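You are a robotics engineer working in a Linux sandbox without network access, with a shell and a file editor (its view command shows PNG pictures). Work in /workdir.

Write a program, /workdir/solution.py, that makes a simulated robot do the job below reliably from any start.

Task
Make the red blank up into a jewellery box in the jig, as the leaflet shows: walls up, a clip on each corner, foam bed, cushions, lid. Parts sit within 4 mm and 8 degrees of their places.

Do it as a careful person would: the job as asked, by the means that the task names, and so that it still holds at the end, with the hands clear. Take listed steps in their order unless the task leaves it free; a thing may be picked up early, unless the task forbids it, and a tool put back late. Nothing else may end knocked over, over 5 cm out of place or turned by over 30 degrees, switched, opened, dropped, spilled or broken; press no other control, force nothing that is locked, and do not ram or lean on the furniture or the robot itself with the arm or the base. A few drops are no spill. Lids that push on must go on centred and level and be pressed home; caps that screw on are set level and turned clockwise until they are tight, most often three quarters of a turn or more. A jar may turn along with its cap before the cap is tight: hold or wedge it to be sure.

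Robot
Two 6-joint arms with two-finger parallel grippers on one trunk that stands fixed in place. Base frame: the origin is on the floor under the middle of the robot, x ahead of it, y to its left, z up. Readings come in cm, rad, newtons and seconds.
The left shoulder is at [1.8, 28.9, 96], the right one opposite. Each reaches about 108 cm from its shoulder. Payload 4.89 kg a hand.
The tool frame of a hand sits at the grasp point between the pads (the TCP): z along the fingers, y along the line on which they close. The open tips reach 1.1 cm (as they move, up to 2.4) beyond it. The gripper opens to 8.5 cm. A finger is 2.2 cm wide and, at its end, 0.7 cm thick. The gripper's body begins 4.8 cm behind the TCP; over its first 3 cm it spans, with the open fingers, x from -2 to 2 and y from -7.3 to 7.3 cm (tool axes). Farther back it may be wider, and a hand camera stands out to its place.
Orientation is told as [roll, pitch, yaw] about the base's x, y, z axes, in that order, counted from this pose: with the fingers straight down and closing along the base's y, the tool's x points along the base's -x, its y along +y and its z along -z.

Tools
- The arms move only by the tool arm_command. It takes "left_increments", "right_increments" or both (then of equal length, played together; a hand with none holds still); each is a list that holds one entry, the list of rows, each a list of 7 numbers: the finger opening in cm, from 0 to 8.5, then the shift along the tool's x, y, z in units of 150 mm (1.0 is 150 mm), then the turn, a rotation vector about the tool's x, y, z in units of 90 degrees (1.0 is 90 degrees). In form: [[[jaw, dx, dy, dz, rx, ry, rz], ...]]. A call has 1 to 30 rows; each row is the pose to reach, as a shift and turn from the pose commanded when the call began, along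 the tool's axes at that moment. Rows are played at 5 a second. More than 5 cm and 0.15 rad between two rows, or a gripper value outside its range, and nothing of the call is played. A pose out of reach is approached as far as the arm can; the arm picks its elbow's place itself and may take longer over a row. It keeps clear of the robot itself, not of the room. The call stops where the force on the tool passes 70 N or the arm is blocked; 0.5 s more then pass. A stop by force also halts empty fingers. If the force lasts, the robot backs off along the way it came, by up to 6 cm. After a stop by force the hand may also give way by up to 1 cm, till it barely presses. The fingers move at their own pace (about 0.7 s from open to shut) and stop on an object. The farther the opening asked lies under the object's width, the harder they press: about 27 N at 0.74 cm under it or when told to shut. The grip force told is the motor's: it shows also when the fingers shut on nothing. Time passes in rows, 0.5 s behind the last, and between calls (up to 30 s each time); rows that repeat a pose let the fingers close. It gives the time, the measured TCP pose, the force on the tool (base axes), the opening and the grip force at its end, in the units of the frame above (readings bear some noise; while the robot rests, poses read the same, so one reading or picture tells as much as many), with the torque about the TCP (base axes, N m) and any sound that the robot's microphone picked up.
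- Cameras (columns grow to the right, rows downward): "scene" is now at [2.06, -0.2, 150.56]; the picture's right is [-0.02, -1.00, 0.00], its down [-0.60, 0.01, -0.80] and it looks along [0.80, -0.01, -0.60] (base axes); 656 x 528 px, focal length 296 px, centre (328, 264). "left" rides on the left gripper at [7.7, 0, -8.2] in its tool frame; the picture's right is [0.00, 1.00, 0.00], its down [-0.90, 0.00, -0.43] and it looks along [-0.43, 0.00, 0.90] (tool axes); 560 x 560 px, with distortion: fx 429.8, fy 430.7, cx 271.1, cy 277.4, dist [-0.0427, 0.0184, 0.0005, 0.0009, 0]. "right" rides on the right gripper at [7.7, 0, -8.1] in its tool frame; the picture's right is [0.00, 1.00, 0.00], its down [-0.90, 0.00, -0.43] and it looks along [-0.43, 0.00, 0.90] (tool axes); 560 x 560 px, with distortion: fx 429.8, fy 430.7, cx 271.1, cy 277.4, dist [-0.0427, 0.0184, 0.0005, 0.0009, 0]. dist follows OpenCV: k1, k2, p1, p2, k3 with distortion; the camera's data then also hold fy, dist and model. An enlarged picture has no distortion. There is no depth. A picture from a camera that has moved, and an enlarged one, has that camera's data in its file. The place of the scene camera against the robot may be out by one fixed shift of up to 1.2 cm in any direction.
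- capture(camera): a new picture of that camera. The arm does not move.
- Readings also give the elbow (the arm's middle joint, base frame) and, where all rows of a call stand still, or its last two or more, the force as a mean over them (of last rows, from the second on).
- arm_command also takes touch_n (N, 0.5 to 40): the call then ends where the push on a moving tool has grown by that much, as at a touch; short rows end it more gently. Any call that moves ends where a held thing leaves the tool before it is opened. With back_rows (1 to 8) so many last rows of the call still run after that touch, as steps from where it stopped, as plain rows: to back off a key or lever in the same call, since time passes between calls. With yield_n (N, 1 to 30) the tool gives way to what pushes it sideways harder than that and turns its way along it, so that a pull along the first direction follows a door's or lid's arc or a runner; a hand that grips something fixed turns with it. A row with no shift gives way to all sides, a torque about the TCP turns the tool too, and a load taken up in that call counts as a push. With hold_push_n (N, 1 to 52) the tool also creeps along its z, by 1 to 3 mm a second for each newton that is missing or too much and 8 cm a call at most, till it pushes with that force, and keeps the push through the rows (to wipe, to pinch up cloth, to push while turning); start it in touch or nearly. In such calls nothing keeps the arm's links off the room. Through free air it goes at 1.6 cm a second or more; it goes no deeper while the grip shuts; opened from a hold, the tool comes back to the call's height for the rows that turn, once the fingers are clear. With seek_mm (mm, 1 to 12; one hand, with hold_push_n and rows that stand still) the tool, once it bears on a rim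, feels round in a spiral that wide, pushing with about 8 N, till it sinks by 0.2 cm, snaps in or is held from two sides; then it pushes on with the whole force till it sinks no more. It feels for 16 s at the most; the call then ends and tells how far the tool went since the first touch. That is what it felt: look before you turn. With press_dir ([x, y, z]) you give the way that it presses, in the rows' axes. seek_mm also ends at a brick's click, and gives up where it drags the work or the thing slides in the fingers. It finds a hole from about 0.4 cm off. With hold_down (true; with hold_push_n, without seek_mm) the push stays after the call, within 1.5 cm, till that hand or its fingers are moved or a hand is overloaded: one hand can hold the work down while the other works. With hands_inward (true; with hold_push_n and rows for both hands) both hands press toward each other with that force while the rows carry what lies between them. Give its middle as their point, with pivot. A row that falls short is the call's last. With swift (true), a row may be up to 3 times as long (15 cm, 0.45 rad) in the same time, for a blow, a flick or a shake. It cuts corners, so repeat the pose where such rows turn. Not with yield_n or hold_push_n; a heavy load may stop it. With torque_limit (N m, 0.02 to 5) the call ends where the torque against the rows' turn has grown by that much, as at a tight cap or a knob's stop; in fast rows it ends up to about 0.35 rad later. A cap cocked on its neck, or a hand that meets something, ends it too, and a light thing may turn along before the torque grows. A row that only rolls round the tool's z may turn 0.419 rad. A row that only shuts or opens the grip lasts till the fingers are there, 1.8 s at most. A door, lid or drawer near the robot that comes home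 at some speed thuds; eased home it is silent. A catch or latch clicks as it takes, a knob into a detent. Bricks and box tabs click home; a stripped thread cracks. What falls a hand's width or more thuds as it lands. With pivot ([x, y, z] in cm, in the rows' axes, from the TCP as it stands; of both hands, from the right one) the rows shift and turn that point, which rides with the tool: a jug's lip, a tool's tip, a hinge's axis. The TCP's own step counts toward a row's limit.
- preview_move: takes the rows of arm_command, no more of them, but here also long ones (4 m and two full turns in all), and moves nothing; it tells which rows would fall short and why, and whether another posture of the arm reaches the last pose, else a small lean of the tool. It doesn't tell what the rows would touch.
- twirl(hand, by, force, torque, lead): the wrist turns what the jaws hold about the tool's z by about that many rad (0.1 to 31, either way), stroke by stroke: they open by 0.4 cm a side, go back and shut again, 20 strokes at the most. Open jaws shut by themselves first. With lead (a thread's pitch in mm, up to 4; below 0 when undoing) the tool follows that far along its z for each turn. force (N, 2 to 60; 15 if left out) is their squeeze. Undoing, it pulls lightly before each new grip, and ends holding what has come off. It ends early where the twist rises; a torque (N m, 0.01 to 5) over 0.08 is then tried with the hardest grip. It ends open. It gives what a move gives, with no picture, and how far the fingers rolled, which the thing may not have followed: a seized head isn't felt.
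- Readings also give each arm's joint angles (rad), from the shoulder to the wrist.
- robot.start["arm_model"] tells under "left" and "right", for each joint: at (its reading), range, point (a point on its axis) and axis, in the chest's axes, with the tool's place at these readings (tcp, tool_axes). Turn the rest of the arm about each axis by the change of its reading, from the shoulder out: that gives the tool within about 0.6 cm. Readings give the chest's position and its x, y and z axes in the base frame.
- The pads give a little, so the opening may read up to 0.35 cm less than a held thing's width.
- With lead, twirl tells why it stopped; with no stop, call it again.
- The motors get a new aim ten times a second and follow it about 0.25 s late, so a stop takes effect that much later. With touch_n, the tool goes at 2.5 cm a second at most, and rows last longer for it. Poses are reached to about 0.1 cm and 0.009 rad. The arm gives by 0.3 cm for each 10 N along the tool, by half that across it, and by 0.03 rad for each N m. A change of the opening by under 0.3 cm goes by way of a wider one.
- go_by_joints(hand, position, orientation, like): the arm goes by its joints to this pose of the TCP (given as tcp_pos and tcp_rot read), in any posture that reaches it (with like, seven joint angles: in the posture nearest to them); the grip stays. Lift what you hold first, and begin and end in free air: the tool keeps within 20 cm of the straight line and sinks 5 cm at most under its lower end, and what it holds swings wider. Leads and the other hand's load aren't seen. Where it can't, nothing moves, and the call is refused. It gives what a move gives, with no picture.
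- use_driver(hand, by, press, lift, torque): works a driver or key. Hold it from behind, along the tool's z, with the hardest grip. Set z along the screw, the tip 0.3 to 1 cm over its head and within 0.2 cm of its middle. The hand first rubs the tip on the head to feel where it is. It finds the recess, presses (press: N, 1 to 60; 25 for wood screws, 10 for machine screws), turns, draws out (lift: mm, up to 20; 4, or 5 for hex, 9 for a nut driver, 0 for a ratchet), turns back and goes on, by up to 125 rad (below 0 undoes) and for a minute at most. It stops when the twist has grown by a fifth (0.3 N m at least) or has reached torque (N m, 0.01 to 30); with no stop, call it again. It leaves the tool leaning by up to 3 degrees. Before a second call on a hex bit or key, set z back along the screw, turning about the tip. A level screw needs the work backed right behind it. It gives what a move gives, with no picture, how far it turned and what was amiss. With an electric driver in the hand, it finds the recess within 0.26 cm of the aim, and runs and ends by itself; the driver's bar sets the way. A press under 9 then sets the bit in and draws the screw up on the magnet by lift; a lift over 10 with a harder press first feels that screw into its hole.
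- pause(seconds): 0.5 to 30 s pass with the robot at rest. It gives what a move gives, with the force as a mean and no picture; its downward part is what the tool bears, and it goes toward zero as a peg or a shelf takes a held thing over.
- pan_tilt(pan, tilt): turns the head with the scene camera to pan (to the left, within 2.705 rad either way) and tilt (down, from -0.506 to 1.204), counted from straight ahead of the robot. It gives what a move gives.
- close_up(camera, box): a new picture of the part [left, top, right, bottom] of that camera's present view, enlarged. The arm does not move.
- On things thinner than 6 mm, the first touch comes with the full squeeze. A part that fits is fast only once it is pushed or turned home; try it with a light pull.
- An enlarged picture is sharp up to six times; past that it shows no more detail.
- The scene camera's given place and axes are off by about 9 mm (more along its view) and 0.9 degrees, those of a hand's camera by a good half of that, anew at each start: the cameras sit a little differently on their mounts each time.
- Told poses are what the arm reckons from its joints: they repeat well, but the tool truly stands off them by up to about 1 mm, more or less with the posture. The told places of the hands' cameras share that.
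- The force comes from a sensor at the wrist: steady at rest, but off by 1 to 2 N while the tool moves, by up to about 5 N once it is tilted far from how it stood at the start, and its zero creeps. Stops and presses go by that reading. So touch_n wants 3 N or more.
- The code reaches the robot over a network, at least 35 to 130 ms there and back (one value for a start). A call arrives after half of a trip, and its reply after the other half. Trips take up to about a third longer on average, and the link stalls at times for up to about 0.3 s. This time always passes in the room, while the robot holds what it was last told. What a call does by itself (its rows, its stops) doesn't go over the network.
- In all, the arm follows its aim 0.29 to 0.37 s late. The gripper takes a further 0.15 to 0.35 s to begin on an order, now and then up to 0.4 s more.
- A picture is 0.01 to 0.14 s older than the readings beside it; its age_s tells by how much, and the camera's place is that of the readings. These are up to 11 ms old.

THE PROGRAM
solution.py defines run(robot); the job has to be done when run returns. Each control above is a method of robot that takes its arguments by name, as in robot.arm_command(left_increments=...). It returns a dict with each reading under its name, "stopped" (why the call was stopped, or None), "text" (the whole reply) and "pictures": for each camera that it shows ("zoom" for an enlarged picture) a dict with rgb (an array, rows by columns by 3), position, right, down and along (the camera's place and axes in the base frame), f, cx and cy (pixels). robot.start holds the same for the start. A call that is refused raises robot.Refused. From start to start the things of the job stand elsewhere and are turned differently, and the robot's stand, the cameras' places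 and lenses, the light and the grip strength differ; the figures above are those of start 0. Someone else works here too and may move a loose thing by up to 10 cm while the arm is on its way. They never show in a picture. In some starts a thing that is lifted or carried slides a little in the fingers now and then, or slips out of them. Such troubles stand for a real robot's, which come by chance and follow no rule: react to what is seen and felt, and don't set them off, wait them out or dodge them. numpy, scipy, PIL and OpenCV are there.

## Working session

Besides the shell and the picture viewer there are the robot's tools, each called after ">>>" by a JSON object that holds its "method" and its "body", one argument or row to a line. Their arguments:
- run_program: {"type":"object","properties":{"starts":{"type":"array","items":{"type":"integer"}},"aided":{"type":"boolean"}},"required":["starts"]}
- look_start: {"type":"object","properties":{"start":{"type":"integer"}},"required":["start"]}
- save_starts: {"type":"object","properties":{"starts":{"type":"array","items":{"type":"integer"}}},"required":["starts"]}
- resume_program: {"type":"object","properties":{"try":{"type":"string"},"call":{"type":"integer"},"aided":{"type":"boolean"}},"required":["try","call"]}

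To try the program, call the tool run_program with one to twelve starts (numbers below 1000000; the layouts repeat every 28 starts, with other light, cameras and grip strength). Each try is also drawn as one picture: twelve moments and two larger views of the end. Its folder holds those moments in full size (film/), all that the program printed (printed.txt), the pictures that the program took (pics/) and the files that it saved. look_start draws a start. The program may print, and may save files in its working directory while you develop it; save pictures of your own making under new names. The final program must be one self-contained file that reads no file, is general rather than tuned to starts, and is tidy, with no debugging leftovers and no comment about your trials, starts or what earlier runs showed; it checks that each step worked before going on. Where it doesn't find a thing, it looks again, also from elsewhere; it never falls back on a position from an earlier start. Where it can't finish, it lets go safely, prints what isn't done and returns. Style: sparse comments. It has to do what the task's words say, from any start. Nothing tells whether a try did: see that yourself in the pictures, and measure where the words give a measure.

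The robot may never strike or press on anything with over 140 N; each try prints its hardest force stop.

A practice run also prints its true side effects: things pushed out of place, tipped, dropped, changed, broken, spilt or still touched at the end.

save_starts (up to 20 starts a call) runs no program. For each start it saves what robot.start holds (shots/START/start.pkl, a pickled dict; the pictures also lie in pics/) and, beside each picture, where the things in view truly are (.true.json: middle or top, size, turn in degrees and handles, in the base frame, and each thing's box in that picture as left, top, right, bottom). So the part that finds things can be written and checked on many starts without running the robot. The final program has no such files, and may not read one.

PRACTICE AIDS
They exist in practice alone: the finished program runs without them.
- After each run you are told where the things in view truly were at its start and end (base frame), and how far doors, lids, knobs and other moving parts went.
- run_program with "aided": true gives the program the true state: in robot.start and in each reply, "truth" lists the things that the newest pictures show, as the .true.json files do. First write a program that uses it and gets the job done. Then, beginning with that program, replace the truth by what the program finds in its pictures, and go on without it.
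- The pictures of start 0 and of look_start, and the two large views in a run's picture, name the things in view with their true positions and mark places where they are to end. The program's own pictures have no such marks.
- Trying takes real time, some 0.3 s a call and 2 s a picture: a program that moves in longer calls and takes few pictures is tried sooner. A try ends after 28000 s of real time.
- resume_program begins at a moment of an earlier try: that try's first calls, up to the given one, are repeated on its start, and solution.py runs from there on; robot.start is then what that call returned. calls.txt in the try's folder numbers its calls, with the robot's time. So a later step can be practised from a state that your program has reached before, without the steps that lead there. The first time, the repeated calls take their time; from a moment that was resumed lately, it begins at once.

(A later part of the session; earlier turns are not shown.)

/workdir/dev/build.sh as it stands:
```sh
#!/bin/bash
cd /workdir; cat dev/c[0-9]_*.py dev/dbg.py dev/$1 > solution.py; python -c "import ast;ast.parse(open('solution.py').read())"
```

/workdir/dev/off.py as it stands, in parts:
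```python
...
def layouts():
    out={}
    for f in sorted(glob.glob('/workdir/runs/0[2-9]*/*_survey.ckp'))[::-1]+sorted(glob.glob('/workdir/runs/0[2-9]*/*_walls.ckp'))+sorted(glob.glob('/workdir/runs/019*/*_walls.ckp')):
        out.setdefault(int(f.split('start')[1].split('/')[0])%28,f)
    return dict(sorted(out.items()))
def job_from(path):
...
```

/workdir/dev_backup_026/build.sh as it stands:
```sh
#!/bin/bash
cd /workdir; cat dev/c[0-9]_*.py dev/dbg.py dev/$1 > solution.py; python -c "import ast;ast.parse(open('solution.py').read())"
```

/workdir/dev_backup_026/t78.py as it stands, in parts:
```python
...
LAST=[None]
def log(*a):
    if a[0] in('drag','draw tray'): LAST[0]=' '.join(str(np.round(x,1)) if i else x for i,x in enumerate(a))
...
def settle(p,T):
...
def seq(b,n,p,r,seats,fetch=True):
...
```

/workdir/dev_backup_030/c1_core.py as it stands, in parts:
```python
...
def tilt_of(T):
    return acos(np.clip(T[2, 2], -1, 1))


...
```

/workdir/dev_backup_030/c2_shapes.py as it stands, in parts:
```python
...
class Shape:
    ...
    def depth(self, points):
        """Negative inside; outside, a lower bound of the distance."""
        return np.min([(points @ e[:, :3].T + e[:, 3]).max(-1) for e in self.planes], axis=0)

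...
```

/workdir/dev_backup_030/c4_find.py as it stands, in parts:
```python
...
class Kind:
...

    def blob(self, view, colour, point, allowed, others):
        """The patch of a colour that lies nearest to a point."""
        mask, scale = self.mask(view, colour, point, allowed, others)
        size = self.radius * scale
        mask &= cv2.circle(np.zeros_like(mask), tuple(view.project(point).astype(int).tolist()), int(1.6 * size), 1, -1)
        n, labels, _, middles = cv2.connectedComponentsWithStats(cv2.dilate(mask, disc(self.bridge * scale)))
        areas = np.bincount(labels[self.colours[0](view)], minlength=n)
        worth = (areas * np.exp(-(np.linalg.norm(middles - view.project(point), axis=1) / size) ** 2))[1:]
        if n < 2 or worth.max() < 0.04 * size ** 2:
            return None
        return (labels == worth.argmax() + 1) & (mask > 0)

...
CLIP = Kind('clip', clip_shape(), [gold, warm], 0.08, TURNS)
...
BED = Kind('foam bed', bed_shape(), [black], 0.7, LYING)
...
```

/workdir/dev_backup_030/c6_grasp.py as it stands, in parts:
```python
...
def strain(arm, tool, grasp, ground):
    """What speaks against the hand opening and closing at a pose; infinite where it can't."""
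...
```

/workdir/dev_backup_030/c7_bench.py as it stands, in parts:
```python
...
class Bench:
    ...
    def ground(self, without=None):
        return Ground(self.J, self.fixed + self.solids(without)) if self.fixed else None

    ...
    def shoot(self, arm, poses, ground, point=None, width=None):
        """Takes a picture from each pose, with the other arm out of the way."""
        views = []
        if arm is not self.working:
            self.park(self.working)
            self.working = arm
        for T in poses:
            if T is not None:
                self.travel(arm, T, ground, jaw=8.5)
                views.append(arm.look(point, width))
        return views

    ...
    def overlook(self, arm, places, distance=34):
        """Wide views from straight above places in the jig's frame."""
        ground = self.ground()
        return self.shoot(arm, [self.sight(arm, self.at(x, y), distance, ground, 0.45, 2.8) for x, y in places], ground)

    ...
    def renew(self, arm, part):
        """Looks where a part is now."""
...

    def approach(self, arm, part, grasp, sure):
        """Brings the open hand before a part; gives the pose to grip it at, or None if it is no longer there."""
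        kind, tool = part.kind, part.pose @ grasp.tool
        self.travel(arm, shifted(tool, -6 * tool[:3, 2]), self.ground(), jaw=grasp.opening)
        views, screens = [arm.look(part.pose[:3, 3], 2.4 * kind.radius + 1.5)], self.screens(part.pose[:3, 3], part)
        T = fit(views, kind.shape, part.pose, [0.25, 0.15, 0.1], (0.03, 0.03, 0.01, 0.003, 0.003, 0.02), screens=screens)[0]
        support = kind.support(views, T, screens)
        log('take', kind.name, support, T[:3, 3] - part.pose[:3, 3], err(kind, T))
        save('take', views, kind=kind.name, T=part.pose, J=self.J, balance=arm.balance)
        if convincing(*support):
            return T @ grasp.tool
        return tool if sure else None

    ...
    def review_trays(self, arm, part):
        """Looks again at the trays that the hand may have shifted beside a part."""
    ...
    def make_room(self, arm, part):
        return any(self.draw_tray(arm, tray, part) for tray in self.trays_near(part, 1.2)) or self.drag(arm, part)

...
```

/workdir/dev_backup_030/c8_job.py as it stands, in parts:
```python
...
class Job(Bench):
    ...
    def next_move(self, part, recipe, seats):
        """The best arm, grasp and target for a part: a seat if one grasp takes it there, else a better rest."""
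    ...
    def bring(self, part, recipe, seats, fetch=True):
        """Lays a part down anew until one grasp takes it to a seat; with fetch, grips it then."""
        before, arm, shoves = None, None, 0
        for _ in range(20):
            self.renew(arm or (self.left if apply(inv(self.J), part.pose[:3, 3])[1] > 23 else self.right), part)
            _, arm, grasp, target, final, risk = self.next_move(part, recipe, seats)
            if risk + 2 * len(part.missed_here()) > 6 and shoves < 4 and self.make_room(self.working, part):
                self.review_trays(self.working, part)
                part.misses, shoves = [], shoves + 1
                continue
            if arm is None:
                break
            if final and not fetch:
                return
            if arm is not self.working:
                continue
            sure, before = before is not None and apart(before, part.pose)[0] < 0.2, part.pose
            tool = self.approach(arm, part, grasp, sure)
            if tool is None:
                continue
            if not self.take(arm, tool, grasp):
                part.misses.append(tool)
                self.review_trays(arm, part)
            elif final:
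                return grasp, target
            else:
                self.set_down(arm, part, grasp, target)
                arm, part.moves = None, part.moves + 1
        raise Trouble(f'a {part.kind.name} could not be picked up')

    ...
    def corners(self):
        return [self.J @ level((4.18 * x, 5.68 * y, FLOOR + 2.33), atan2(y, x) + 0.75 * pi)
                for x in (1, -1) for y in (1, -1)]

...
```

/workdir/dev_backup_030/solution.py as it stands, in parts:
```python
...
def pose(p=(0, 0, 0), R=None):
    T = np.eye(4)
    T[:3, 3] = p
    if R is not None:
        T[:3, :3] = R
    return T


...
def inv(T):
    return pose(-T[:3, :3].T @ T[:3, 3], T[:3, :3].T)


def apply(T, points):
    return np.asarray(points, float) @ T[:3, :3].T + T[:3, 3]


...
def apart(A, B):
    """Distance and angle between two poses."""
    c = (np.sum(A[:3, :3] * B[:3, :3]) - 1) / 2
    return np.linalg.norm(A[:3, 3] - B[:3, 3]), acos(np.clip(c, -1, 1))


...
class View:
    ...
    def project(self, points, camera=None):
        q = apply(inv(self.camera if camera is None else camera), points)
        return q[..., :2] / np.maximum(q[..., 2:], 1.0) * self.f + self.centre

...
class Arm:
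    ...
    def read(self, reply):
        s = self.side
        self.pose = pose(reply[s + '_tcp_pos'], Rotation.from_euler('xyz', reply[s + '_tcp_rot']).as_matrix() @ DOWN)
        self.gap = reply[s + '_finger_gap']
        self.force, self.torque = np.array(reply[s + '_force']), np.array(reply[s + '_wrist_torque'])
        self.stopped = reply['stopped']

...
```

```bash
cd /workdir/dev; python3 - <<'E'
def sub(f,a,b):
    s=open(f).read(); assert s.count(a)==1,(f,a,s.count(a)); open(f,'w').write(s.replace(a,b))
sub('c4_find.py',"""    def blob(self, view, colour, point, allowed, others):
        \"\"\"The patch of a colour that lies nearest to a point.\"\"\"
        mask, scale = self.mask(view, colour, point, allowed, others)
        size = self.radius * scale
        mask &= cv2.circle(np.zeros_like(mask), tuple(view.project(point).astype(int).tolist()), int(1.6 * size), 1, -1)
""","""    def mask_round(self, view, colour, point, allowed, others, radius):
        mask, scale = self.mask(view, colour, point, allowed, others)
        middle = tuple(view.project(point).astype(int).tolist())
        return mask & cv2.circle(np.zeros_like(mask), middle, int(radius * scale), 1, -1), scale

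    def blob(self, view, colour, point, allowed, others):
        \"\"\"The patch of a colour that lies nearest to a point.\"\"\"
        mask, scale = self.mask_round(view, colour, point, allowed, others, 1.6 * self.radius)
        size = self.radius * scale
""")
sub('c7_bench.py',"""    def approach(self, arm, part, grasp, sure):
""","""    def review_others(self, arm, part, point):
        \"\"\"Looks whether another loose part has come to lie near a point; tells whether one had to be mapped anew.\"\"\"
        near = [p for p in self.parts
                if p is not part and not p.fitted and np.linalg.norm(p.pose[:3, 3] - point) < p.kind.radius + 17]
        views, moved = self.overlook(arm, [apply(inv(self.J), point)[:2]]) if near else [], False
        for view, other in itertools.product(views, near):
            mask, scale = other.kind.mask_round(view, other.kind.colours[0], point, self.on_table, self.parts, 7)
            if mask.any(): log('review', other.kind.name, mask.sum() / scale ** 2)
            if mask.sum() > 1.2 * scale ** 2:
                before = other.pose
                self.renew(arm, other)
                moved |= apart(before, other.pose)[0] > 0.5
        return moved

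    def approach(self, arm, part, grasp, sure):
""")
sub('c8_job.py',"""            if arm is not self.working:
                continue
            sure,""","""            if arm is not self.working or not final and self.review_others(arm, part, target[:3, 3]):
                continue
            sure,""")
sub('c8_job.py',"""                self.review_trays(arm, part)
            elif final:""","""                self.review_trays(arm, part)
                self.review_others(arm, part, part.pose[:3, 3])
            elif final:""")
E
python3 final.py; grep -n "log(" ../solution.py; cat e_0.py | head; cat t78.py | head -60
```

```text
1812 lines
455:        view.cache[blur] = np.log(cv2.GaussianBlur(view.rgb.astype(np.float32), (0, 0), blur) + 14)
exec(open('off.py').read())
CG=clip_grasps(); clip_grasps=lambda: CG
cush=Recipe(CUSHION, cushion_grasps(), [(4, np.eye(3)), (13, turn(EY * pi / 2)), (13, turn(-EY * pi / 2))])
bed=Recipe(BED, handle_grasps(EX, 0.8, 1.8, 1.2, 0.8), [(4, np.eye(3))]); lid=Recipe(LID, handle_grasps(EY, 2.0, 2.2, 1.6, 0.8), [])
LAST=[None]
def log(*a):
    if a[0] in('drag','draw tray'): LAST[0]=' '.join(str(np.round(x,1)) if i else x for i,x in enumerate(a))
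def _mv(self,*t,**k): self.aim=self.pose=t[-1]; return True
Arm.move=_mv; Arm.holds=lambda s,w: True
def settle(p,T):
    com=(np.array([-.35,-.35,.15]) if p.kind is CLIP else np.zeros(3)); C=p.shape.corners-com
    z0=(apply(T,p.shape.corners)[:,2]).min(); R=T[:3,:3]
    for st in (0.05,0.01,0.002):
        for _ in range(200):
            c=[turn(st*np.array([cos(a),sin(a),0]))@R for a in np.arange(24)*pi/12]+[R]
            k=int(np.argmax([(C@r[2]).min() for r in c]))
            if k==24: break
            R=c[k]
    return pose((T[0,3],T[1,3],z0-(p.shape.corners@R[2]).min()),R)
def seq(b,n,p,r,seats,fetch=True):
    p0=p.pose[2,:3].copy(); out=[]; where=(p.pose[:3,3]-b.J[:3,3]).round(1); tl=round(np.degrees(tilt_of(p.pose))); worst=0; t0=time.time(); tg=None
    for k in range(8):
        b.working=b.left if apply(inv(b.J),p.pose[:3,3])[1]>23 else b.right
        LAST[0]=None; c,arm,g,tg,final,risk=b.next_move(p,r,seats)
        if risk>6:
            P0=p.pose
            if b.make_room(b.working,p): p.pose=shifted(P0,2*(p.pose-P0)[:3,3]); out.append('ROOM(risk %.1f %s)'%(risk,LAST[0])); worst=99; continue
            out.append('noroom(%s)'%LAST[0])
        if arm is None: worst=99; break
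        gr=b.ground(p); s=[strain(arm,T@g.tool,g,gr) for T in (p.pose,tg)]
        out.append('%s%s w%.1f c%d r%.1f l%.1f/%.1f s%.1f/%.1f'%(arm.side[0],'*'*g.rough,g.width,c,risk,pi-tilt_of(p.pose@g.tool),pi-tilt_of(tg@g.tool),*s))
        worst=max(worst,s[0],s[1]-3*final)
        if final: break
        p.pose=settle(p,tg); p.moves+=1
    if worst>2.4 or len(out)>2 or '*' in ''.join(out): print(n,p.kind.name,where,tl,p0.round(1),' | '.join(out),'%.0fs'%(time.time()-t0),flush=True)
    if fetch and tg is not None: p.pose=tg; p.fitted=True
    return [s for s in seats if tg is None or apart(s,tg)[0]>1]
L=layouts()
sel=[int(x) for x in sys.argv[2:]] or list(L)
for n in sel[int(sys.argv[1])::2]:
    b=job_from(L[n]); P=lambda k:[p for p in b.parts if p.kind is k]
    bl=P(BLANK)[0]; bl.shape=BLANK.shape; bl.pose=b.J@level((-2,20.5,2.0))
    for p in P(CLIP): seq(b,n,p,b.clips,b.corners(),False)
    bl.shape,bl.pose=BOX,b.J@level((0,0,FLOOR-0.1)); seats=b.corners()
    for p in P(CLIP): seats=seq(b,n,p,b.clips,seats)
    mid=lambda h,y: level(b.J[:3,3]+EZ*h,y)
    for p in P(BED): seq(b,n,p,bed,[mid(FLOOR+0.8,s*pi/2) for s in (1,-1)])
    seats=[mid(FLOOR,pi/2)@level((2.75*s,0,1.35),y) for s in (1,-1) for y in (0,pi)]
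    for p in P(CUSHION): seats=seq(b,n,p,cush,seats)
    for p in P(LID): seq(b,n,p,lid,[mid(FLOOR+3.33,s*pi/2) for s in (1,-1)])
```

```bash
cd /workdir/dev; cat > t97.py <<'E'
src=open('t78.py').read().split("def seq(")[0]; exec(src)
L=layouts(); rng=np.random.default_rng(int(sys.argv[1]))
for n in rng.permutation(list(L))[:14]:
    b=job_from(L[n]); P=lambda k:[p for p in b.parts if p.kind is k]
    p=P(CLIP)[0]; B=P(BED)[0].pose
    if tilt_of(B)>0.05: continue
    for _ in range(300):
        T=pose(R=Rotation.random(random_state=rng.integers(1e9)).as_matrix()); T=settle(p,T)
        T=pose(apply(B,(rng.choice([-1,1])*rng.uniform(1.5,4),rng.uniform(-2.5,2.5),-0.8-(p.shape.corners@T[2,:3]).min())),T[:3,:3])
        if BED.shape.depth(apply(inv(B)@T,CLIP.skin)).min()>0.02: break
    p.pose=T; b.working=b.right; LAST[0]=None
    c,arm,g,tg,final,risk=b.next_move(p,b.clips,b.corners())
    room=b.make_room(b.right,p) if risk>6 else ''
    print(n,round(np.degrees(tilt_of(T))),'risk %.1f'%risk,'w',g.width,g.rough,'strain %.1f'%strain(arm,T@g.tool,g,b.ground(p)),room,LAST[0],flush=True)
E
(OMP_NUM_THREADS=1 timeout 500 python3 t97.py 1 > /tmp/a1 &  OMP_NUM_THREADS=1 timeout 500 python3 t97.py 2 > /tmp/a2; wait); cat /tmp/a1 /tmp/a2
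```

```text
3 0 risk 3.4 w 0.72 False strain 2.5  None
1 90 risk 2.5 w 0.72 False strain 0.9  None
24 90 risk 8.2 w 1.6163201 True strain 2.5 False None
20 0 risk 5.6 w 0.72 False strain 2.5  None
7 90 risk 6.3 w 1.6268964 True strain 0.3 False None
11 90 risk 2.0 w 0.72 False strain 0.3  None
27 0 risk 6.7 w 0.72 False strain 6.0 False None
17 90 risk 2.0 w 0.72 False strain 0.3  None
23 90 risk 2.9 w 0.72 False strain 0.9  None
25 180 risk 12.4 w 0.72 False strain 10.9 False None
2 90 risk 2.6 w 0.72 False strain 0.9  None
24 90 risk 3.8 w 0.72 False strain 0.3  None
7 47 risk 8.7 w 2.4368594 True strain 2.5 False None
22 180 risk 4.3 w 3.3673353 True strain 0.3  None
20 90 risk 2.6 w 0.72 False strain 0.9  None
6 0 risk 3.2 w 0.72 False strain 2.5  None
27 0 risk 2.1 w 2.4 False strain 0.3  None
16 90 risk 2.0 w 0.72 False strain 0.3  None
12 90 risk 4.9 w 1.6535633 True strain 0.9  None
23 90 risk 2.6 w 0.72 False strain 0.9  None
2 180 risk 21.8 w 0.72 False strain 20.3 False None
```

```bash
cd /workdir/dev; ./build.sh e_0.py; wc -l ../solution.py
```

```text
1917 ../solution.py
```

>>> {"method": "run_program", "body": {
  "starts": [353,354,355,356,358,359,360,361,362,364,368,381],
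  "aided": true
}}

```text
start 353: the program ran to its end; ended at 1525 s after 620 calls; force stops 1, the hardest at 70 N; side effects: none; picture: runs/031_start353/film.png
truly, at the start (base frame, cm): red tray blank middle [79.2, 14.0, 77.1], turned -90.0 degrees; corner clip middle [95.6, -23.8, 74.0], turned 19.0 degrees; corner clip middle [68.1, -31.2, 74.4], turned -177.0 degrees; corner clip middle [80.6, -18.2, 75.2], turned 104.0 degrees; corner clip middle [90.7, -17.2, 74.1], turned 20.0 degrees; foam bed middle [80.4, -40.8, 75.2], turned 83.0 degrees; ring cushion middle [67.9, -12.7, 75.7], turned 168.0 degrees; ring cushion middle [88.5, -23.9, 75.7], turned 161.0 degrees; ribboned lid middle [76.6, 36.9, 76.1], turned 2.0 degrees; red tray blank near wall middle [72.7, 14.0, 77.1], turned to -0.0 degrees (shut 90.0, open 0.0); red tray blank left wall middle [79.2, 22.0, 77.1], turned to -0.0 degrees (shut 90.0, open 0.0); forming jig middle [81.2, -6.5, 75.7], turned -90.0 degrees; plywood board middle [79.2, -4.0, 75.0], turned -90.0 degrees; red tray blank right wall middle [79.2, 6.0, 77.1], turned to -0.0 degrees (shut 90.0, open 0.0); red tray blank far wall middle [85.7, 14.0, 77.1], turned to -0.0 degrees (shut 90.0, open 0.0)
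truly, at the end (base frame, cm): red tray blank middle [81.3, -6.5, 75.3], turned -90.0 degrees; ribboned lid middle [81.2, -6.5, 79.0], turned -90.0 degrees; kitchen scale middle [30.0, -67.6, 72.9], turned 180.0 degrees
truly, parts that move: red tray blank near wall turns from 90 (shut) to 0 (open) degrees: -0 at the start, -0 to 89.9 on the way, 85.3 at the end; red tray blank left wall turns from 90 (shut) to 0 (open) degrees: -0 at the start, -0 to 89.1 on the way, 88.6 at the end; red tray blank right wall turns from 90 (shut) to 0 (open) degrees: -0 at the start, -0 to 87.7 on the way, 86.1 at the end; red tray blank far wall turns from 90 (shut) to 0 (open) degrees: -0 at the start, -0 to 89.6 on the way, 88.7 at the end; front right blank near short wall turns from 0 (shut) to 90 (open) degrees: 0 at the start, 0 to 0 on the way, 0 at the end; front right blank right long wall turns from 0 (shut) to 90 (open) degrees: 0 at the start, 0 to 0 on the way, 0 at the end; front left blank near short wall turns from 0 (shut) to 90 (open) degrees: 0 at the start, 0 to 0 on the way, 0 at the end; front left blank left long wall turns from 0 (shut) to 90 (open) degrees: 0 at the start, 0 to 0 on the way, 0 at the end
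The box is made up.

start 354: the program ran to its end; ended at 1152 s after 477 calls; force stops 0; side effects: none; picture: runs/031_start354/film.png
truly, at the start (base frame, cm): red tray blank middle [84.2, 9.0, 77.1], turned -90.0 degrees; corner clip middle [100.2, -25.1, 74.0], turned 180.0 degrees; corner clip middle [76.8, -29.1, 75.2], turned -42.0 degrees; corner clip middle [76.6, 0.2, 75.2], turned -114.0 degrees; corner clip middle [76.3, -38.7, 75.2], turned 8.0 degrees; foam bed middle [88.7, -51.4, 75.1], turned 114.0 degrees; ring cushion middle [98.5, -33.7, 75.7], turned 52.0 degrees; ring cushion middle [98.3, -18.4, 75.9], turned -121.0 degrees; ribboned lid middle [78.8, 34.0, 76.0], turned 120.0 degrees; red tray blank near wall middle [77.7, 9.0, 77.1], turned to -0.0 degrees (shut 90.0, open 0.0); red tray blank left wall middle [84.2, 17.0, 77.1], turned to -0.0 degrees (shut 90.0, open 0.0); red tray blank right wall middle [84.2, 1.0, 77.1], turned to -0.0 degrees (shut 90.0, open 0.0); red tray blank far wall middle [90.7, 9.0, 77.1], turned to -0.0 degrees (shut 90.0, open 0.0); plywood board middle [84.2, -9.0, 75.0], turned -90.0 degrees
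truly, at the end (base frame, cm): red tray blank middle [86.3, -11.5, 75.3], turned -90.0 degrees; corner clip middle [82.0, -5.8, 77.7], turned 90.0 degrees; ribboned lid middle [86.2, -11.5, 79.0], turned -90.0 degrees; kitchen scale tare button middle [29.5, -64.0, 73.9], slid to -0.0 (shut 0.0, open 0.2); kitchen scale middle [35.0, -72.6, 72.9], turned 180.0 degrees
truly, parts that move: red tray blank near wall turns from 90 (shut) to 0 (open) degrees: -0 at the start, -0 to 93.4 on the way, 86.3 at the end; red tray blank left wall turns from 90 (shut) to 0 (open) degrees: -0 at the start, -0 to 88.6 on the way, 88.6 at the end; red tray blank right wall turns from 90 (shut) to 0 (open) degrees: -0 at the start, -0 to 89.1 on the way, 86.2 at the end; red tray blank far wall turns from 90 (shut) to 0 (open) degrees: -0 at the start, -0 to 90.3 on the way, 87.6 at the end; front right blank near short wall turns from 0 (shut) to 90 (open) degrees: 0 at the start, 0 to 0 on the way, 0 at the end; front right blank right long wall turns from 0 (shut) to 90 (open) degrees: 0 at the start, 0 to 0 on the way, 0 at the end; front left blank near short wall turns from 0 (shut) to 90 (open) degrees: 0 at the start, 0 to 0 on the way, 0 at the end; front left blank left long wall turns from 0 (shut) to 90 (open) degrees: 0 at the start, 0 to 0 on the way, 0 at the end
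The box is made up.

start 355: the program ran to its end; ended at 1698 s after 647 calls; force stops 1, the hardest at 70 N; side effects: none; picture: runs/031_start355/film.png
truly, at the start (base frame, cm): red tray blank middle [74.2, 9.0, 77.1], turned -90.0 degrees; corner clip middle [63.5, -8.1, 75.2], turned -9.0 degrees; corner clip middle [90.0, -4.9, 73.5], turned 172.0 degrees; corner clip middle [86.8, -13.2, 74.0], turned 84.0 degrees; corner clip middle [70.8, -28.4, 75.2], turned -49.0 degrees; foam bed middle [77.2, -43.0, 75.2], turned 149.0 degrees; ring cushion middle [89.5, -27.7, 75.5], turned 58.0 degrees; ring cushion middle [64.2, -44.2, 75.7], turned 34.0 degrees; ribboned lid middle [82.3, 32.4, 75.8], turned -83.0 degrees; red tray blank near wall middle [67.7, 9.0, 77.1], turned to -0.0 degrees (shut 90.0, open 0.0); red tray blank left wall middle [74.2, 17.0, 77.1], turned to -0.0 degrees (shut 90.0, open 0.0); red tray blank right wall middle [74.2, 1.0, 77.1], turned to -0.0 degrees (shut 90.0, open 0.0); red tray blank far wall middle [80.7, 9.0, 77.1], turned to -0.0 degrees (shut 90.0, open 0.0); forming jig middle [76.2, -11.5, 75.7], turned -90.0 degrees; plywood board middle [74.2, -9.0, 75.0], turned -90.0 degrees; front left blank near short wall middle [88.5, 20.6, 73.1], turned to 0.0 degrees (shut 0.0, open 90.0)
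truly, at the end (base frame, cm): red tray blank middle [76.3, -11.5, 75.3], turned -90.0 degrees; corner clip middle [71.9, -17.3, 77.7], turned 180.0 degrees; corner clip middle [80.5, -5.8, 77.7], turned 0.0 degrees; ribboned lid middle [76.2, -11.5, 79.0], turned -90.0 degrees
truly, parts that move: red tray blank near wall turns from 90 (shut) to 0 (open) degrees: -0 at the start, -0 to 89.6 on the way, 85.4 at the end; red tray blank left wall turns from 90 (shut) to 0 (open) degrees: -0 at the start, -0 to 89.7 on the way, 88.9 at the end; red tray blank right wall turns from 90 (shut) to 0 (open) degrees: -0 at the start, -0 to 88.3 on the way, 85.8 at the end; red tray blank far wall turns from 90 (shut) to 0 (open) degrees: -0 at the start, -0 to 90.5 on the way, 88.3 at the end; front left blank near short wall turns from 0 (shut) to 90 (open) degrees: 0 at the start, 0 to 0 on the way, 0 at the end; front right blank near short wall turns from 0 (shut) to 90 (open) degrees: 0 at the start, 0 to 0 on the way, 0 at the end; front right blank right long wall turns from 0 (shut) to 90 (open) degrees: 0 at the start, 0 to 0 on the way, 0 at the end; front left blank left long wall turns from 0 (shut) to 90 (open) degrees: 0 at the start, 0 to 0 on the way, 0 at the end
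The box is made up.

start 356: the program ran to its end; ended at 1223 s after 499 calls; force stops 0; side effects: none; picture: runs/031_start356/film.png
truly, at the start (base frame, cm): red tray blank middle [74.2, 9.0, 77.1], turned -90.0 degrees; corner clip middle [66.6, -9.4, 75.2], turned -128.0 degrees; corner clip middle [77.2, -22.4, 75.2], turned 2.0 degrees; corner clip middle [63.0, -39.2, 75.2], turned -47.0 degrees; corner clip middle [61.4, -22.0, 73.8], turned 5.0 degrees; foam bed middle [76.5, -50.2, 75.2], turned 140.0 degrees; ring cushion middle [90.6, -32.3, 75.7], turned -72.0 degrees; ring cushion middle [88.2, -12.4, 76.1], turned -74.0 degrees; ribboned lid middle [70.9, 30.4, 76.1], turned -28.0 degrees; red tray blank near wall middle [67.7, 9.0, 77.1], turned to -0.0 degrees (shut 90.0, open 0.0); red tray blank left wall middle [74.2, 17.0, 77.1], turned to -0.0 degrees (shut 90.0, open 0.0); red tray blank right wall middle [74.2, 1.0, 77.1], turned to -0.0 degrees (shut 90.0, open 0.0); red tray blank far wall middle [80.7, 9.0, 77.1], turned to -0.0 degrees (shut 90.0, open 0.0); plywood board middle [74.2, -9.0, 75.0], turned -90.0 degrees; forming jig middle [76.2, -11.5, 75.7], turned -90.0 degrees
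truly, at the end (base frame, cm): red tray blank middle [76.2, -11.4, 75.3], turned -90.0 degrees; corner clip middle [80.6, -5.8, 77.7], turned 0.0 degrees; ribboned lid middle [76.3, -11.6, 79.0], turned -90.0 degrees
truly, parts that move: red tray blank near wall turns from 90 (shut) to 0 (open) degrees: -0 at the start, -0 to 89.8 on the way, 87.9 at the end; red tray blank left wall turns from 90 (shut) to 0 (open) degrees: -0 at the start, -0 to 91.8 on the way, 89.3 at the end; red tray blank right wall turns from 90 (shut) to 0 (open) degrees: -0 at the start, -0 to 87.2 on the way, 85.5 at the end; red tray blank far wall turns from 90 (shut) to 0 (open) degrees: -0 at the start, -0 to 90 on the way, 86.2 at the end; front right blank near short wall turns from 0 (shut) to 90 (open) degrees: 0 at the start, 0 to 0 on the way, 0 at the end; front right blank right long wall turns from 0 (shut) to 90 (open) degrees: 0 at the start, 0 to 0 on the way, 0 at the end; front left blank near short wall turns from 0 (shut) to 90 (open) degrees: 0 at the start, 0 to 0 on the way, 0 at the end; front left blank left long wall turns from 0 (shut) to 90 (open) degrees: 0 at the start, 0 to 0 on the way, 0 at the end
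The box is made up.

start 358: the program ran to its end; ended at 1235 s after 505 calls; force stops 0; side effects: none; picture: runs/031_start358/film.png
truly, at the start (base frame, cm): red tray blank middle [84.2, 9.0, 77.1], turned -90.0 degrees; corner clip middle [74.9, -23.9, 75.2], turned -87.0 degrees; corner clip middle [103.9, -26.8, 74.4], turned -53.0 degrees; corner clip middle [92.3, -45.8, 75.2], turned 51.0 degrees; corner clip middle [93.4, -22.8, 75.2], turned -163.0 degrees; foam bed middle [79.7, -44.0, 75.2], turned 51.0 degrees; ring cushion middle [73.0, -18.0, 75.7], turned -4.0 degrees; ring cushion middle [82.1, -32.9, 75.7], turned 86.0 degrees; ribboned lid middle [86.2, 30.1, 76.1], turned 129.0 degrees; red tray blank near wall middle [77.7, 9.0, 77.1], turned to -0.0 degrees (shut 90.0, open 0.0); red tray blank left wall middle [84.2, 17.0, 77.1], turned to -0.0 degrees (shut 90.0, open 0.0); forming jig middle [86.2, -11.5, 75.7], turned -90.0 degrees; red tray blank right wall middle [84.2, 1.0, 77.1], turned to -0.0 degrees (shut 90.0, open 0.0); plywood board middle [84.2, -9.0, 75.0], turned -90.0 degrees; red tray blank far wall middle [90.7, 9.0, 77.1], turned to -0.0 degrees (shut 90.0, open 0.0)
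truly, at the end (base frame, cm): red tray blank middle [86.3, -11.5, 75.3], turned -90.0 degrees; ribboned lid middle [86.2, -11.5, 79.0], turned -90.0 degrees; kitchen scale tare button middle [29.5, -64.0, 73.9], slid to -0.0 (shut 0.0, open 0.2); kitchen scale middle [35.0, -72.6, 72.9], turned 180.0 degrees
truly, parts that move: red tray blank near wall turns from 90 (shut) to 0 (open) degrees: -0 at the start, -0 to 89.4 on the way, 87 at the end; red tray blank left wall turns from 90 (shut) to 0 (open) degrees: -0 at the start, -0 to 89.1 on the way, 88.8 at the end; red tray blank right wall turns from 90 (shut) to 0 (open) degrees: -0 at the start, -0 to 89.6 on the way, 86.1 at the end; red tray blank far wall turns from 90 (shut) to 0 (open) degrees: -0 at the start, -0 to 89.5 on the way, 87 at the end; front right blank right long wall turns from 0 (shut) to 90 (open) degrees: 0 at the start, 0 to 0 on the way, 0 at the end; front right blank near short wall turns from 0 (shut) to 90 (open) degrees: 0 at the start, 0 to 0 on the way, 0 at the end; front left blank near short wall turns from 0 (shut) to 90 (open) degrees: 0 at the start, 0 to 0 on the way, 0 at the end; front left blank left long wall turns from 0 (shut) to 90 (open) degrees: 0 at the start, 0 to 0 on the way, 0 at the end
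The box is made up.

start 359: the program ran to its end; ended at 1181 s after 498 calls; force stops 0; side effects: none; picture: runs/031_start359/film.png
truly, at the start (base frame, cm): red tray blank middle [84.2, 19.0, 77.1], turned -90.0 degrees; corner clip middle [84.2, -16.9, 75.2], turned 97.0 degrees; corner clip middle [88.0, -23.6, 75.2], turned -98.0 degrees; corner clip middle [75.8, -1.7, 75.2], turned -56.0 degrees; corner clip middle [86.3, -42.2, 73.8], turned 152.0 degrees; foam bed middle [84.2, -32.5, 75.2], turned -90.0 degrees; ring cushion middle [74.2, -9.0, 75.7], turned 178.0 degrees; ring cushion middle [98.6, -6.3, 76.1], turned -28.0 degrees; ribboned lid middle [83.6, 44.6, 75.9], turned 105.0 degrees; red tray blank left wall middle [84.2, 27.0, 77.1], turned to -0.0 degrees (shut 90.0, open 0.0); red tray blank near wall middle [77.7, 19.0, 77.1], turned to -0.0 degrees (shut 90.0, open 0.0); red tray blank far wall middle [90.7, 19.0, 77.1], turned to -0.0 degrees (shut 90.0, open 0.0); red tray blank right wall middle [84.2, 11.0, 77.1], turned to -0.0 degrees (shut 90.0, open 0.0); front left blank near short wall middle [98.5, 30.6, 73.1], turned to 0.0 degrees (shut 0.0, open 90.0); forming jig middle [86.2, -1.5, 75.7], turned -90.0 degrees; front right blank near short wall middle [98.5, 14.4, 73.1], turned to 0.0 degrees (shut 0.0, open 90.0)
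truly, at the end (base frame, cm): red tray blank middle [86.3, -1.5, 75.3], turned -90.0 degrees; ribboned lid middle [86.3, -1.5, 79.0], turned -90.0 degrees; kitchen scale tare button middle [29.5, -54.0, 73.9], slid to -0.0 (shut 0.0, open 0.2); kitchen scale middle [35.0, -62.6, 72.9], turned 180.0 degrees
truly, parts that move: red tray blank left wall turns from 90 (shut) to 0 (open) degrees: -0 at the start, -0 to 89.4 on the way, 88.5 at the end; red tray blank near wall turns from 90 (shut) to 0 (open) degrees: -0 at the start, -0 to 89.6 on the way, 86.4 at the end; red tray blank far wall turns from 90 (shut) to 0 (open) degrees: -0 at the start, -0 to 87.6 on the way, 87.6 at the end; red tray blank right wall turns from 90 (shut) to 0 (open) degrees: -0 at the start, -0 to 87.9 on the way, 86.4 at the end; front left blank near short wall turns from 0 (shut) to 90 (open) degrees: 0 at the start, 0 to 0 on the way, 0 at the end; front right blank near short wall turns from 0 (shut) to 90 (open) degrees: 0 at the start, 0 to 0 on the way, 0 at the end; front right blank right long wall turns from 0 (shut) to 90 (open) degrees: 0 at the start, 0 to 0 on the way, 0 at the end; kitchen scale tare button slides from 0 (shut) to 2 (open) mm: -0 at the start, -0 to -0 on the way, -0 at the end
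The box is made up.

start 360: the program ran to its end; ended at 1509 s after 612 calls; force stops 0; side effects: none; picture: runs/031_start360/film.png
truly, at the start (base frame, cm): red tray blank middle [79.2, 19.0, 77.1], turned -90.0 degrees; corner clip middle [69.4, 7.5, 75.2], turned 156.0 degrees; corner clip middle [79.1, -19.9, 75.2], turned -175.0 degrees; corner clip middle [89.7, -25.7, 75.0], turned -95.0 degrees; corner clip middle [68.1, -22.4, 74.1], turned -179.0 degrees; foam bed middle [82.6, -37.2, 75.2], turned 140.0 degrees; ring cushion middle [94.4, -19.2, 75.9], turned 72.0 degrees; ring cushion middle [98.1, -1.2, 75.0], turned -22.0 degrees; ribboned lid middle [76.8, 39.5, 76.1], turned 170.0 degrees; red tray blank near wall middle [72.7, 19.0, 77.1], turned to -0.0 degrees (shut 90.0, open 0.0); red tray blank right wall middle [79.2, 11.0, 77.1], turned to -0.0 degrees (shut 90.0, open 0.0); red tray blank left wall middle [79.2, 27.0, 77.1], turned to -0.0 degrees (shut 90.0, open 0.0); red tray blank far wall middle [85.7, 19.0, 77.1], turned to -0.0 degrees (shut 90.0, open 0.0)
truly, at the end (base frame, cm): red tray blank middle [81.3, -1.5, 75.3], turned -90.0 degrees; corner clip middle [76.9, 4.3, 77.7], turned 90.0 degrees; corner clip middle [76.9, -7.2, 77.7], turned 180.0 degrees; ring cushion middle [81.2, -4.3, 76.7], turned 89.0 degrees; ring cushion middle [81.2, 1.3, 76.7], turned -90.0 degrees; ribboned lid middle [81.2, -1.5, 79.0], turned -90.0 degrees; kitchen scale middle [30.0, -62.6, 72.9], turned 180.0 degrees
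truly, parts that move: red tray blank near wall turns from 90 (shut) to 0 (open) degrees: -0 at the start, -0 to 89.6 on the way, 85.3 at the end; red tray blank right wall turns from 90 (shut) to 0 (open) degrees: -0 at the start, -0 to 88.7 on the way, 87.6 at the end; red tray blank left wall turns from 90 (shut) to 0 (open) degrees: -0 at the start, -0 to 89.2 on the way, 87.2 at the end; red tray blank far wall turns from 90 (shut) to 0 (open) degrees: -0 at the start, -0 to 91.1 on the way, 88.6 at the end; front right blank near short wall turns from 0 (shut) to 90 (open) degrees: 0 at the start, 0 to 0 on the way, 0 at the end; front right blank right long wall turns from 0 (shut) to 90 (open) degrees: 0 at the start, 0 to 0 on the way, 0 at the end; kitchen scale tare button slides from 0 (shut) to 2 (open) mm: -0 at the start, -0 to -0 on the way, -0 at the end; front left blank near short wall turns from 0 (shut) to 90 (open) degrees: 0 at the start, 0 to 0 on the way, 0 at the end
The box is made up.

start 361: the program ran to its end; ended at 1486 s after 621 calls; force stops 1, the hardest at 70 N; side effects: none; picture: runs/031_start361/film.png
truly, at the start (base frame, cm): red tray blank middle [79.2, 19.0, 77.1], turned -90.0 degrees; corner clip middle [69.6, -34.2, 75.2], turned 171.0 degrees; corner clip middle [82.5, -22.6, 75.2], turned 110.0 degrees; corner clip middle [87.3, -31.4, 75.2], turned -61.0 degrees; corner clip middle [97.0, -24.8, 73.8], turned -27.0 degrees; foam bed middle [79.2, -32.5, 75.2], turned -90.0 degrees; ring cushion middle [76.4, -15.1, 75.7], turned -142.0 degrees; ring cushion middle [96.5, 2.4, 75.8], turned 39.0 degrees; ribboned lid middle [82.7, 39.6, 76.1], turned -36.0 degrees; red tray blank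 near wall middle [72.7, 19.0, 77.1], turned to -0.0 degrees (shut 90.0, open 0.0); red tray blank left wall middle [79.2, 27.0, 77.1], turned to -0.0 degrees (shut 90.0, open 0.0); red tray blank right wall middle [79.2, 11.0, 77.1], turned to -0.0 degrees (shut 90.0, open 0.0); red tray blank far wall middle [85.7, 19.0, 77.1], turned to -0.0 degrees (shut 90.0, open 0.0); plywood board middle [79.2, 1.0, 75.0], turned -90.0 degrees; front left blank near short wall middle [93.5, 30.7, 73.1], turned to 0.0 degrees (shut 0.0, open 90.0); forming jig middle [81.2, -1.5, 75.7], turned -90.0 degrees
truly, at the end (base frame, cm): red tray blank middle [81.3, -1.4, 75.3], turned -90.0 degrees; ribboned lid middle [81.2, -1.5, 79.0], turned 90.0 degrees; kitchen scale middle [30.0, -62.6, 72.9], turned 180.0 degrees
truly, parts that move: red tray blank near wall turns from 90 (shut) to 0 (open) degrees: -0 at the start, -0 to 89.5 on the way, 85.6 at the end; red tray blank left wall turns from 90 (shut) to 0 (open) degrees: -0 at the start, -0 to 91.2 on the way, 89.1 at the end; red tray blank right wall turns from 90 (shut) to 0 (open) degrees: -0 at the start, -0 to 88.8 on the way, 85.7 at the end; red tray blank far wall turns from 90 (shut) to 0 (open) degrees: -0 at the start, -0 to 90.1 on the way, 88.4 at the end; front left blank near short wall turns from 0 (shut) to 90 (open) degrees: 0 at the start, 0 to 0 on the way, 0 at the end; front right blank near short wall turns from 0 (shut) to 90 (open) degrees: 0 at the start, 0 to 0 on the way, 0 at the end; front right blank right long wall turns from 0 (shut) to 90 (open) degrees: 0 at the start, 0 to 0 on the way, 0 at the end; kitchen scale tare button slides from 0 (shut) to 2 (open) mm: -0 at the start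, -0 to -0 on the way, -0 at the end
The box is made up.

start 362: the program ran to its end; ended at 1248 s after 507 calls; force stops 0; side effects: none; picture: runs/031_start362/film.png
truly, at the start (base frame, cm): red tray blank middle [79.2, 14.0, 77.1], turned -90.0 degrees; corner clip middle [68.6, -16.0, 75.2], turned 162.0 degrees; corner clip middle [83.0, -18.7, 75.2], turned -136.0 degrees; corner clip middle [76.3, -23.9, 75.2], turned -98.0 degrees; corner clip middle [67.8, -8.9, 74.1], turned -4.0 degrees; foam bed middle [76.6, -46.3, 75.1], turned 63.0 degrees; ring cushion middle [94.8, -11.3, 76.1], turned -180.0 degrees; ring cushion middle [93.8, -24.5, 75.8], turned -70.0 degrees; ribboned lid middle [84.6, 32.6, 76.1], turned 85.0 degrees; red tray blank near wall middle [72.7, 14.0, 77.1], turned to -0.0 degrees (shut 90.0, open 0.0); red tray blank left wall middle [79.2, 22.0, 77.1], turned to -0.0 degrees (shut 90.0, open 0.0); red tray blank far wall middle [85.7, 14.0, 77.1], turned to -0.0 degrees (shut 90.0, open 0.0); red tray blank right wall middle [79.2, 6.0, 77.1], turned to -0.0 degrees (shut 90.0, open 0.0); forming jig middle [81.2, -6.5, 75.7], turned -90.0 degrees; plywood board middle [79.2, -4.0, 75.0], turned -90.0 degrees
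truly, at the end (base frame, cm): red tray blank middle [81.3, -6.5, 75.3], turned -90.0 degrees; ring cushion middle [81.2, -9.3, 76.7], turned -89.0 degrees; ribboned lid middle [81.2, -6.5, 79.0], turned -90.0 degrees; kitchen scale middle [30.0, -67.6, 72.9], turned 180.0 degrees
truly, parts that move: red tray blank near wall turns from 90 (shut) to 0 (open) degrees: -0 at the start, -0 to 89.7 on the way, 86.4 at the end; red tray blank left wall turns from 90 (shut) to 0 (open) degrees: -0 at the start, -0 to 91.8 on the way, 89.2 at the end; red tray blank far wall turns from 90 (shut) to 0 (open) degrees: -0 at the start, -0 to 91 on the way, 87.7 at the end; red tray blank right wall turns from 90 (shut) to 0 (open) degrees: -0 at the start, -0 to 87.8 on the way, 85.6 at the end; front right blank near short wall turns from 0 (shut) to 90 (open) degrees: 0 at the start, 0 to 0 on the way, 0 at the end; front right blank right long wall turns from 0 (shut) to 90 (open) degrees: 0 at the start, 0 to 0 on the way, 0 at the end; front left blank near short wall turns from 0 (shut) to 90 (open) degrees: 0 at the start, 0 to 0 on the way, 0 at the end; front left blank left long wall turns from 0 (shut) to 90 (open) degrees: 0 at the start, 0 to 0 on the way, 0 at the end
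The box is made up.

start 364: the program ran to its end; ended at 1301 s after 532 calls; force stops 0; side effects: none; picture: runs/031_start364/film.png
truly, at the start (base frame, cm): red tray blank middle [84.2, 9.0, 77.1], turned -90.0 degrees; corner clip middle [70.9, -11.7, 73.8], turned -165.0 degrees; corner clip middle [93.6, -39.7, 75.2], turned 28.0 degrees; corner clip middle [75.5, -4.3, 75.2], turned -116.0 degrees; corner clip middle [86.1, -26.1, 75.2], turned -93.0 degrees; foam bed middle [80.3, -45.8, 75.2], turned 110.0 degrees; ring cushion middle [99.5, -34.2, 75.0], turned 103.0 degrees; ring cushion middle [87.4, -31.8, 75.7], turned 104.0 degrees; ribboned lid middle [84.5, 31.0, 76.1], turned -173.0 degrees; red tray blank near wall middle [77.7, 9.0, 77.1], turned to -0.0 degrees (shut 90.0, open 0.0); red tray blank left wall middle [84.2, 17.0, 77.1], turned to -0.0 degrees (shut 90.0, open 0.0); red tray blank right wall middle [84.2, 1.0, 77.1], turned to -0.0 degrees (shut 90.0, open 0.0); red tray blank far wall middle [90.7, 9.0, 77.1], turned to -0.0 degrees (shut 90.0, open 0.0)
truly, at the end (base frame, cm): red tray blank middle [86.3, -11.5, 75.3], turned -90.0 degrees; corner clip middle [90.5, -5.8, 77.7], turned 0.0 degrees; corner clip middle [90.5, -17.3, 77.7], turned -90.0 degrees; ribboned lid middle [86.2, -11.5, 79.0], turned -90.0 degrees; kitchen scale tare button middle [29.5, -64.0, 73.9], slid to -0.0 (shut 0.0, open 0.2); kitchen scale middle [35.0, -72.6, 72.9], turned 180.0 degrees
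truly, parts that move: red tray blank near wall turns from 90 (shut) to 0 (open) degrees: -0 at the start, -0 to 89.5 on the way, 85.4 at the end; red tray blank left wall turns from 90 (shut) to 0 (open) degrees: -0 at the start, -0 to 89.3 on the way, 88.6 at the end; red tray blank right wall turns from 90 (shut) to 0 (open) degrees: -0 at the start, -0 to 89.2 on the way, 86.1 at the end; red tray blank far wall turns from 90 (shut) to 0 (open) degrees: -0 at the start, -0 to 89.8 on the way, 88.5 at the end; front right blank near short wall turns from 0 (shut) to 90 (open) degrees: 0 at the start, 0 to 0 on the way, 0 at the end; front right blank right long wall turns from 0 (shut) to 90 (open) degrees: 0 at the start, 0 to 0 on the way, 0 at the end; front left blank near short wall turns from 0 (shut) to 90 (open) degrees: 0 at the start, 0 to 0 on the way, 0 at the end; front left blank left long wall turns from 0 (shut) to 90 (open) degrees: 0 at the start, 0 to 0 on the way, 0 at the end
The box is made up.

start 368: the program ran to its end; ended at 1430 s after 578 calls; force stops 0; side effects: none; picture: runs/031_start368/film.png
truly, at the start (base frame, cm): red tray blank middle [79.2, 19.0, 77.1], turned -90.0 degrees; corner clip middle [88.7, -31.6, 75.2], turned 1.0 degrees; corner clip middle [81.4, -24.8, 75.2], turned 73.0 degrees; corner clip middle [97.7, 5.4, 73.8], turned -75.0 degrees; corner clip middle [95.1, -5.2, 74.4], turned -129.0 degrees; foam bed middle [75.9, -39.8, 75.2], turned 32.0 degrees; ring cushion middle [88.8, -16.5, 75.7], turned 103.0 degrees; ring cushion middle [70.2, -20.6, 75.7], turned -92.0 degrees; ribboned lid middle [81.5, 44.8, 75.9], turned 133.0 degrees; red tray blank left wall middle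 [79.2, 27.0, 77.1], turned to -0.0 degrees (shut 90.0, open 0.0); red tray blank near wall middle [72.7, 19.0, 77.1], turned to -0.0 degrees (shut 90.0, open 0.0); red tray blank far wall middle [85.7, 19.0, 77.1], turned to -0.0 degrees (shut 90.0, open 0.0); red tray blank right wall middle [79.2, 11.0, 77.1], turned to -0.0 degrees (shut 90.0, open 0.0); front left blank near short wall middle [93.5, 30.6, 73.1], turned to 0.0 degrees (shut 0.0, open 90.0); forming jig middle [81.2, -1.5, 75.7], turned -90.0 degrees
truly, at the end (base frame, cm): red tray blank middle [81.3, -1.5, 75.3], turned -90.0 degrees; corner clip middle [76.9, -7.3, 77.7], turned -180.0 degrees; ribboned lid middle [81.2, -1.5, 79.0], turned -90.0 degrees; kitchen scale middle [30.0, -62.6, 72.9], turned 180.0 degrees
truly, parts that move: red tray blank left wall turns from 90 (shut) to 0 (open) degrees: -0 at the start, -0 to 89.3 on the way, 88.8 at the end; red tray blank near wall turns from 90 (shut) to 0 (open) degrees: -0 at the start, -0 to 92.4 on the way, 86 at the end; red tray blank far wall turns from 90 (shut) to 0 (open) degrees: -0 at the start, -0 to 90.1 on the way, 88.2 at the end; red tray blank right wall turns from 90 (shut) to 0 (open) degrees: -0 at the start, -0 to 88.6 on the way, 85.9 at the end; front left blank near short wall turns from 0 (shut) to 90 (open) degrees: 0 at the start, 0 to 0 on the way, 0 at the end; front right blank near short wall turns from 0 (shut) to 90 (open) degrees: 0 at the start, 0 to 0 on the way, 0 at the end; front right blank right long wall turns from 0 (shut) to 90 (open) degrees: 0 at the start, 0 to 0 on the way, 0 at the end; kitchen scale tare button slides from 0 (shut) to 2 (open) mm: -0 at the start, -0 to -0 on the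 way, -0 at the end
The box is made up.

start 381: the program ran to its end; ended at 1412 s after 555 calls; force stops 0; side effects: none; picture: runs/031_start381/film.png
truly, at the start (base frame, cm): red tray blank middle [79.2, 14.0, 77.1], turned -90.0 degrees; corner clip middle [95.6, -23.8, 74.0], turned 19.0 degrees; corner clip middle [68.1, -31.2, 74.4], turned -177.0 degrees; corner clip middle [80.6, -18.2, 75.2], turned 104.0 degrees; corner clip middle [90.7, -17.2, 74.1], turned 20.0 degrees; foam bed middle [80.4, -40.8, 75.2], turned 83.0 degrees; ring cushion middle [67.9, -12.7, 75.7], turned 168.0 degrees; ring cushion middle [88.5, -23.9, 75.7], turned 161.0 degrees; ribboned lid middle [76.6, 36.9, 76.1], turned 2.0 degrees; red tray blank near wall middle [72.7, 14.0, 77.1], turned to -0.0 degrees (shut 90.0, open 0.0); red tray blank left wall middle [79.2, 22.0, 77.1], turned to -0.0 degrees (shut 90.0, open 0.0); red tray blank right wall middle [79.2, 6.0, 77.1], turned to -0.0 degrees (shut 90.0, open 0.0); red tray blank far wall middle [85.7, 14.0, 77.1], turned to -0.0 degrees (shut 90.0, open 0.0); plywood board middle [79.2, -4.0, 75.0], turned -90.0 degrees; front left blank near short wall middle [93.5, 25.6, 73.1], turned to 0.0 degrees (shut 0.0, open 90.0); forming jig middle [81.2, -6.5, 75.7], turned -90.0 degrees
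truly, at the end (base frame, cm): red tray blank middle [81.3, -6.5, 75.3], turned -90.0 degrees; ribboned lid middle [81.2, -6.5, 79.0], turned -90.0 degrees; kitchen scale middle [30.0, -67.6, 72.9], turned 180.0 degrees
truly, parts that move: red tray blank near wall turns from 90 (shut) to 0 (open) degrees: -0 at the start, -0 to 90.1 on the way, 86.4 at the end; red tray blank left wall turns from 90 (shut) to 0 (open) degrees: -0 at the start, -0 to 89.1 on the way, 88.7 at the end; red tray blank right wall turns from 90 (shut) to 0 (open) degrees: -0 at the start, -0 to 88.5 on the way, 86.1 at the end; red tray blank far wall turns from 90 (shut) to 0 (open) degrees: -0 at the start, -0 to 90.6 on the way, 87.6 at the end; front left blank near short wall turns from 0 (shut) to 90 (open) degrees: 0 at the start, 0 to 0 on the way, 0 at the end; front right blank near short wall turns from 0 (shut) to 90 (open) degrees: 0 at the start, 0 to 0 on the way, 0 at the end; front right blank right long wall turns from 0 (shut) to 90 (open) degrees: 0 at the start, 0 to 0 on the way, 0 at the end; front left blank left long wall turns from 0 (shut) to 90 (open) degrees: 0 at the start, 0 to 0 on the way, 0 at the end
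The box is made up.
```

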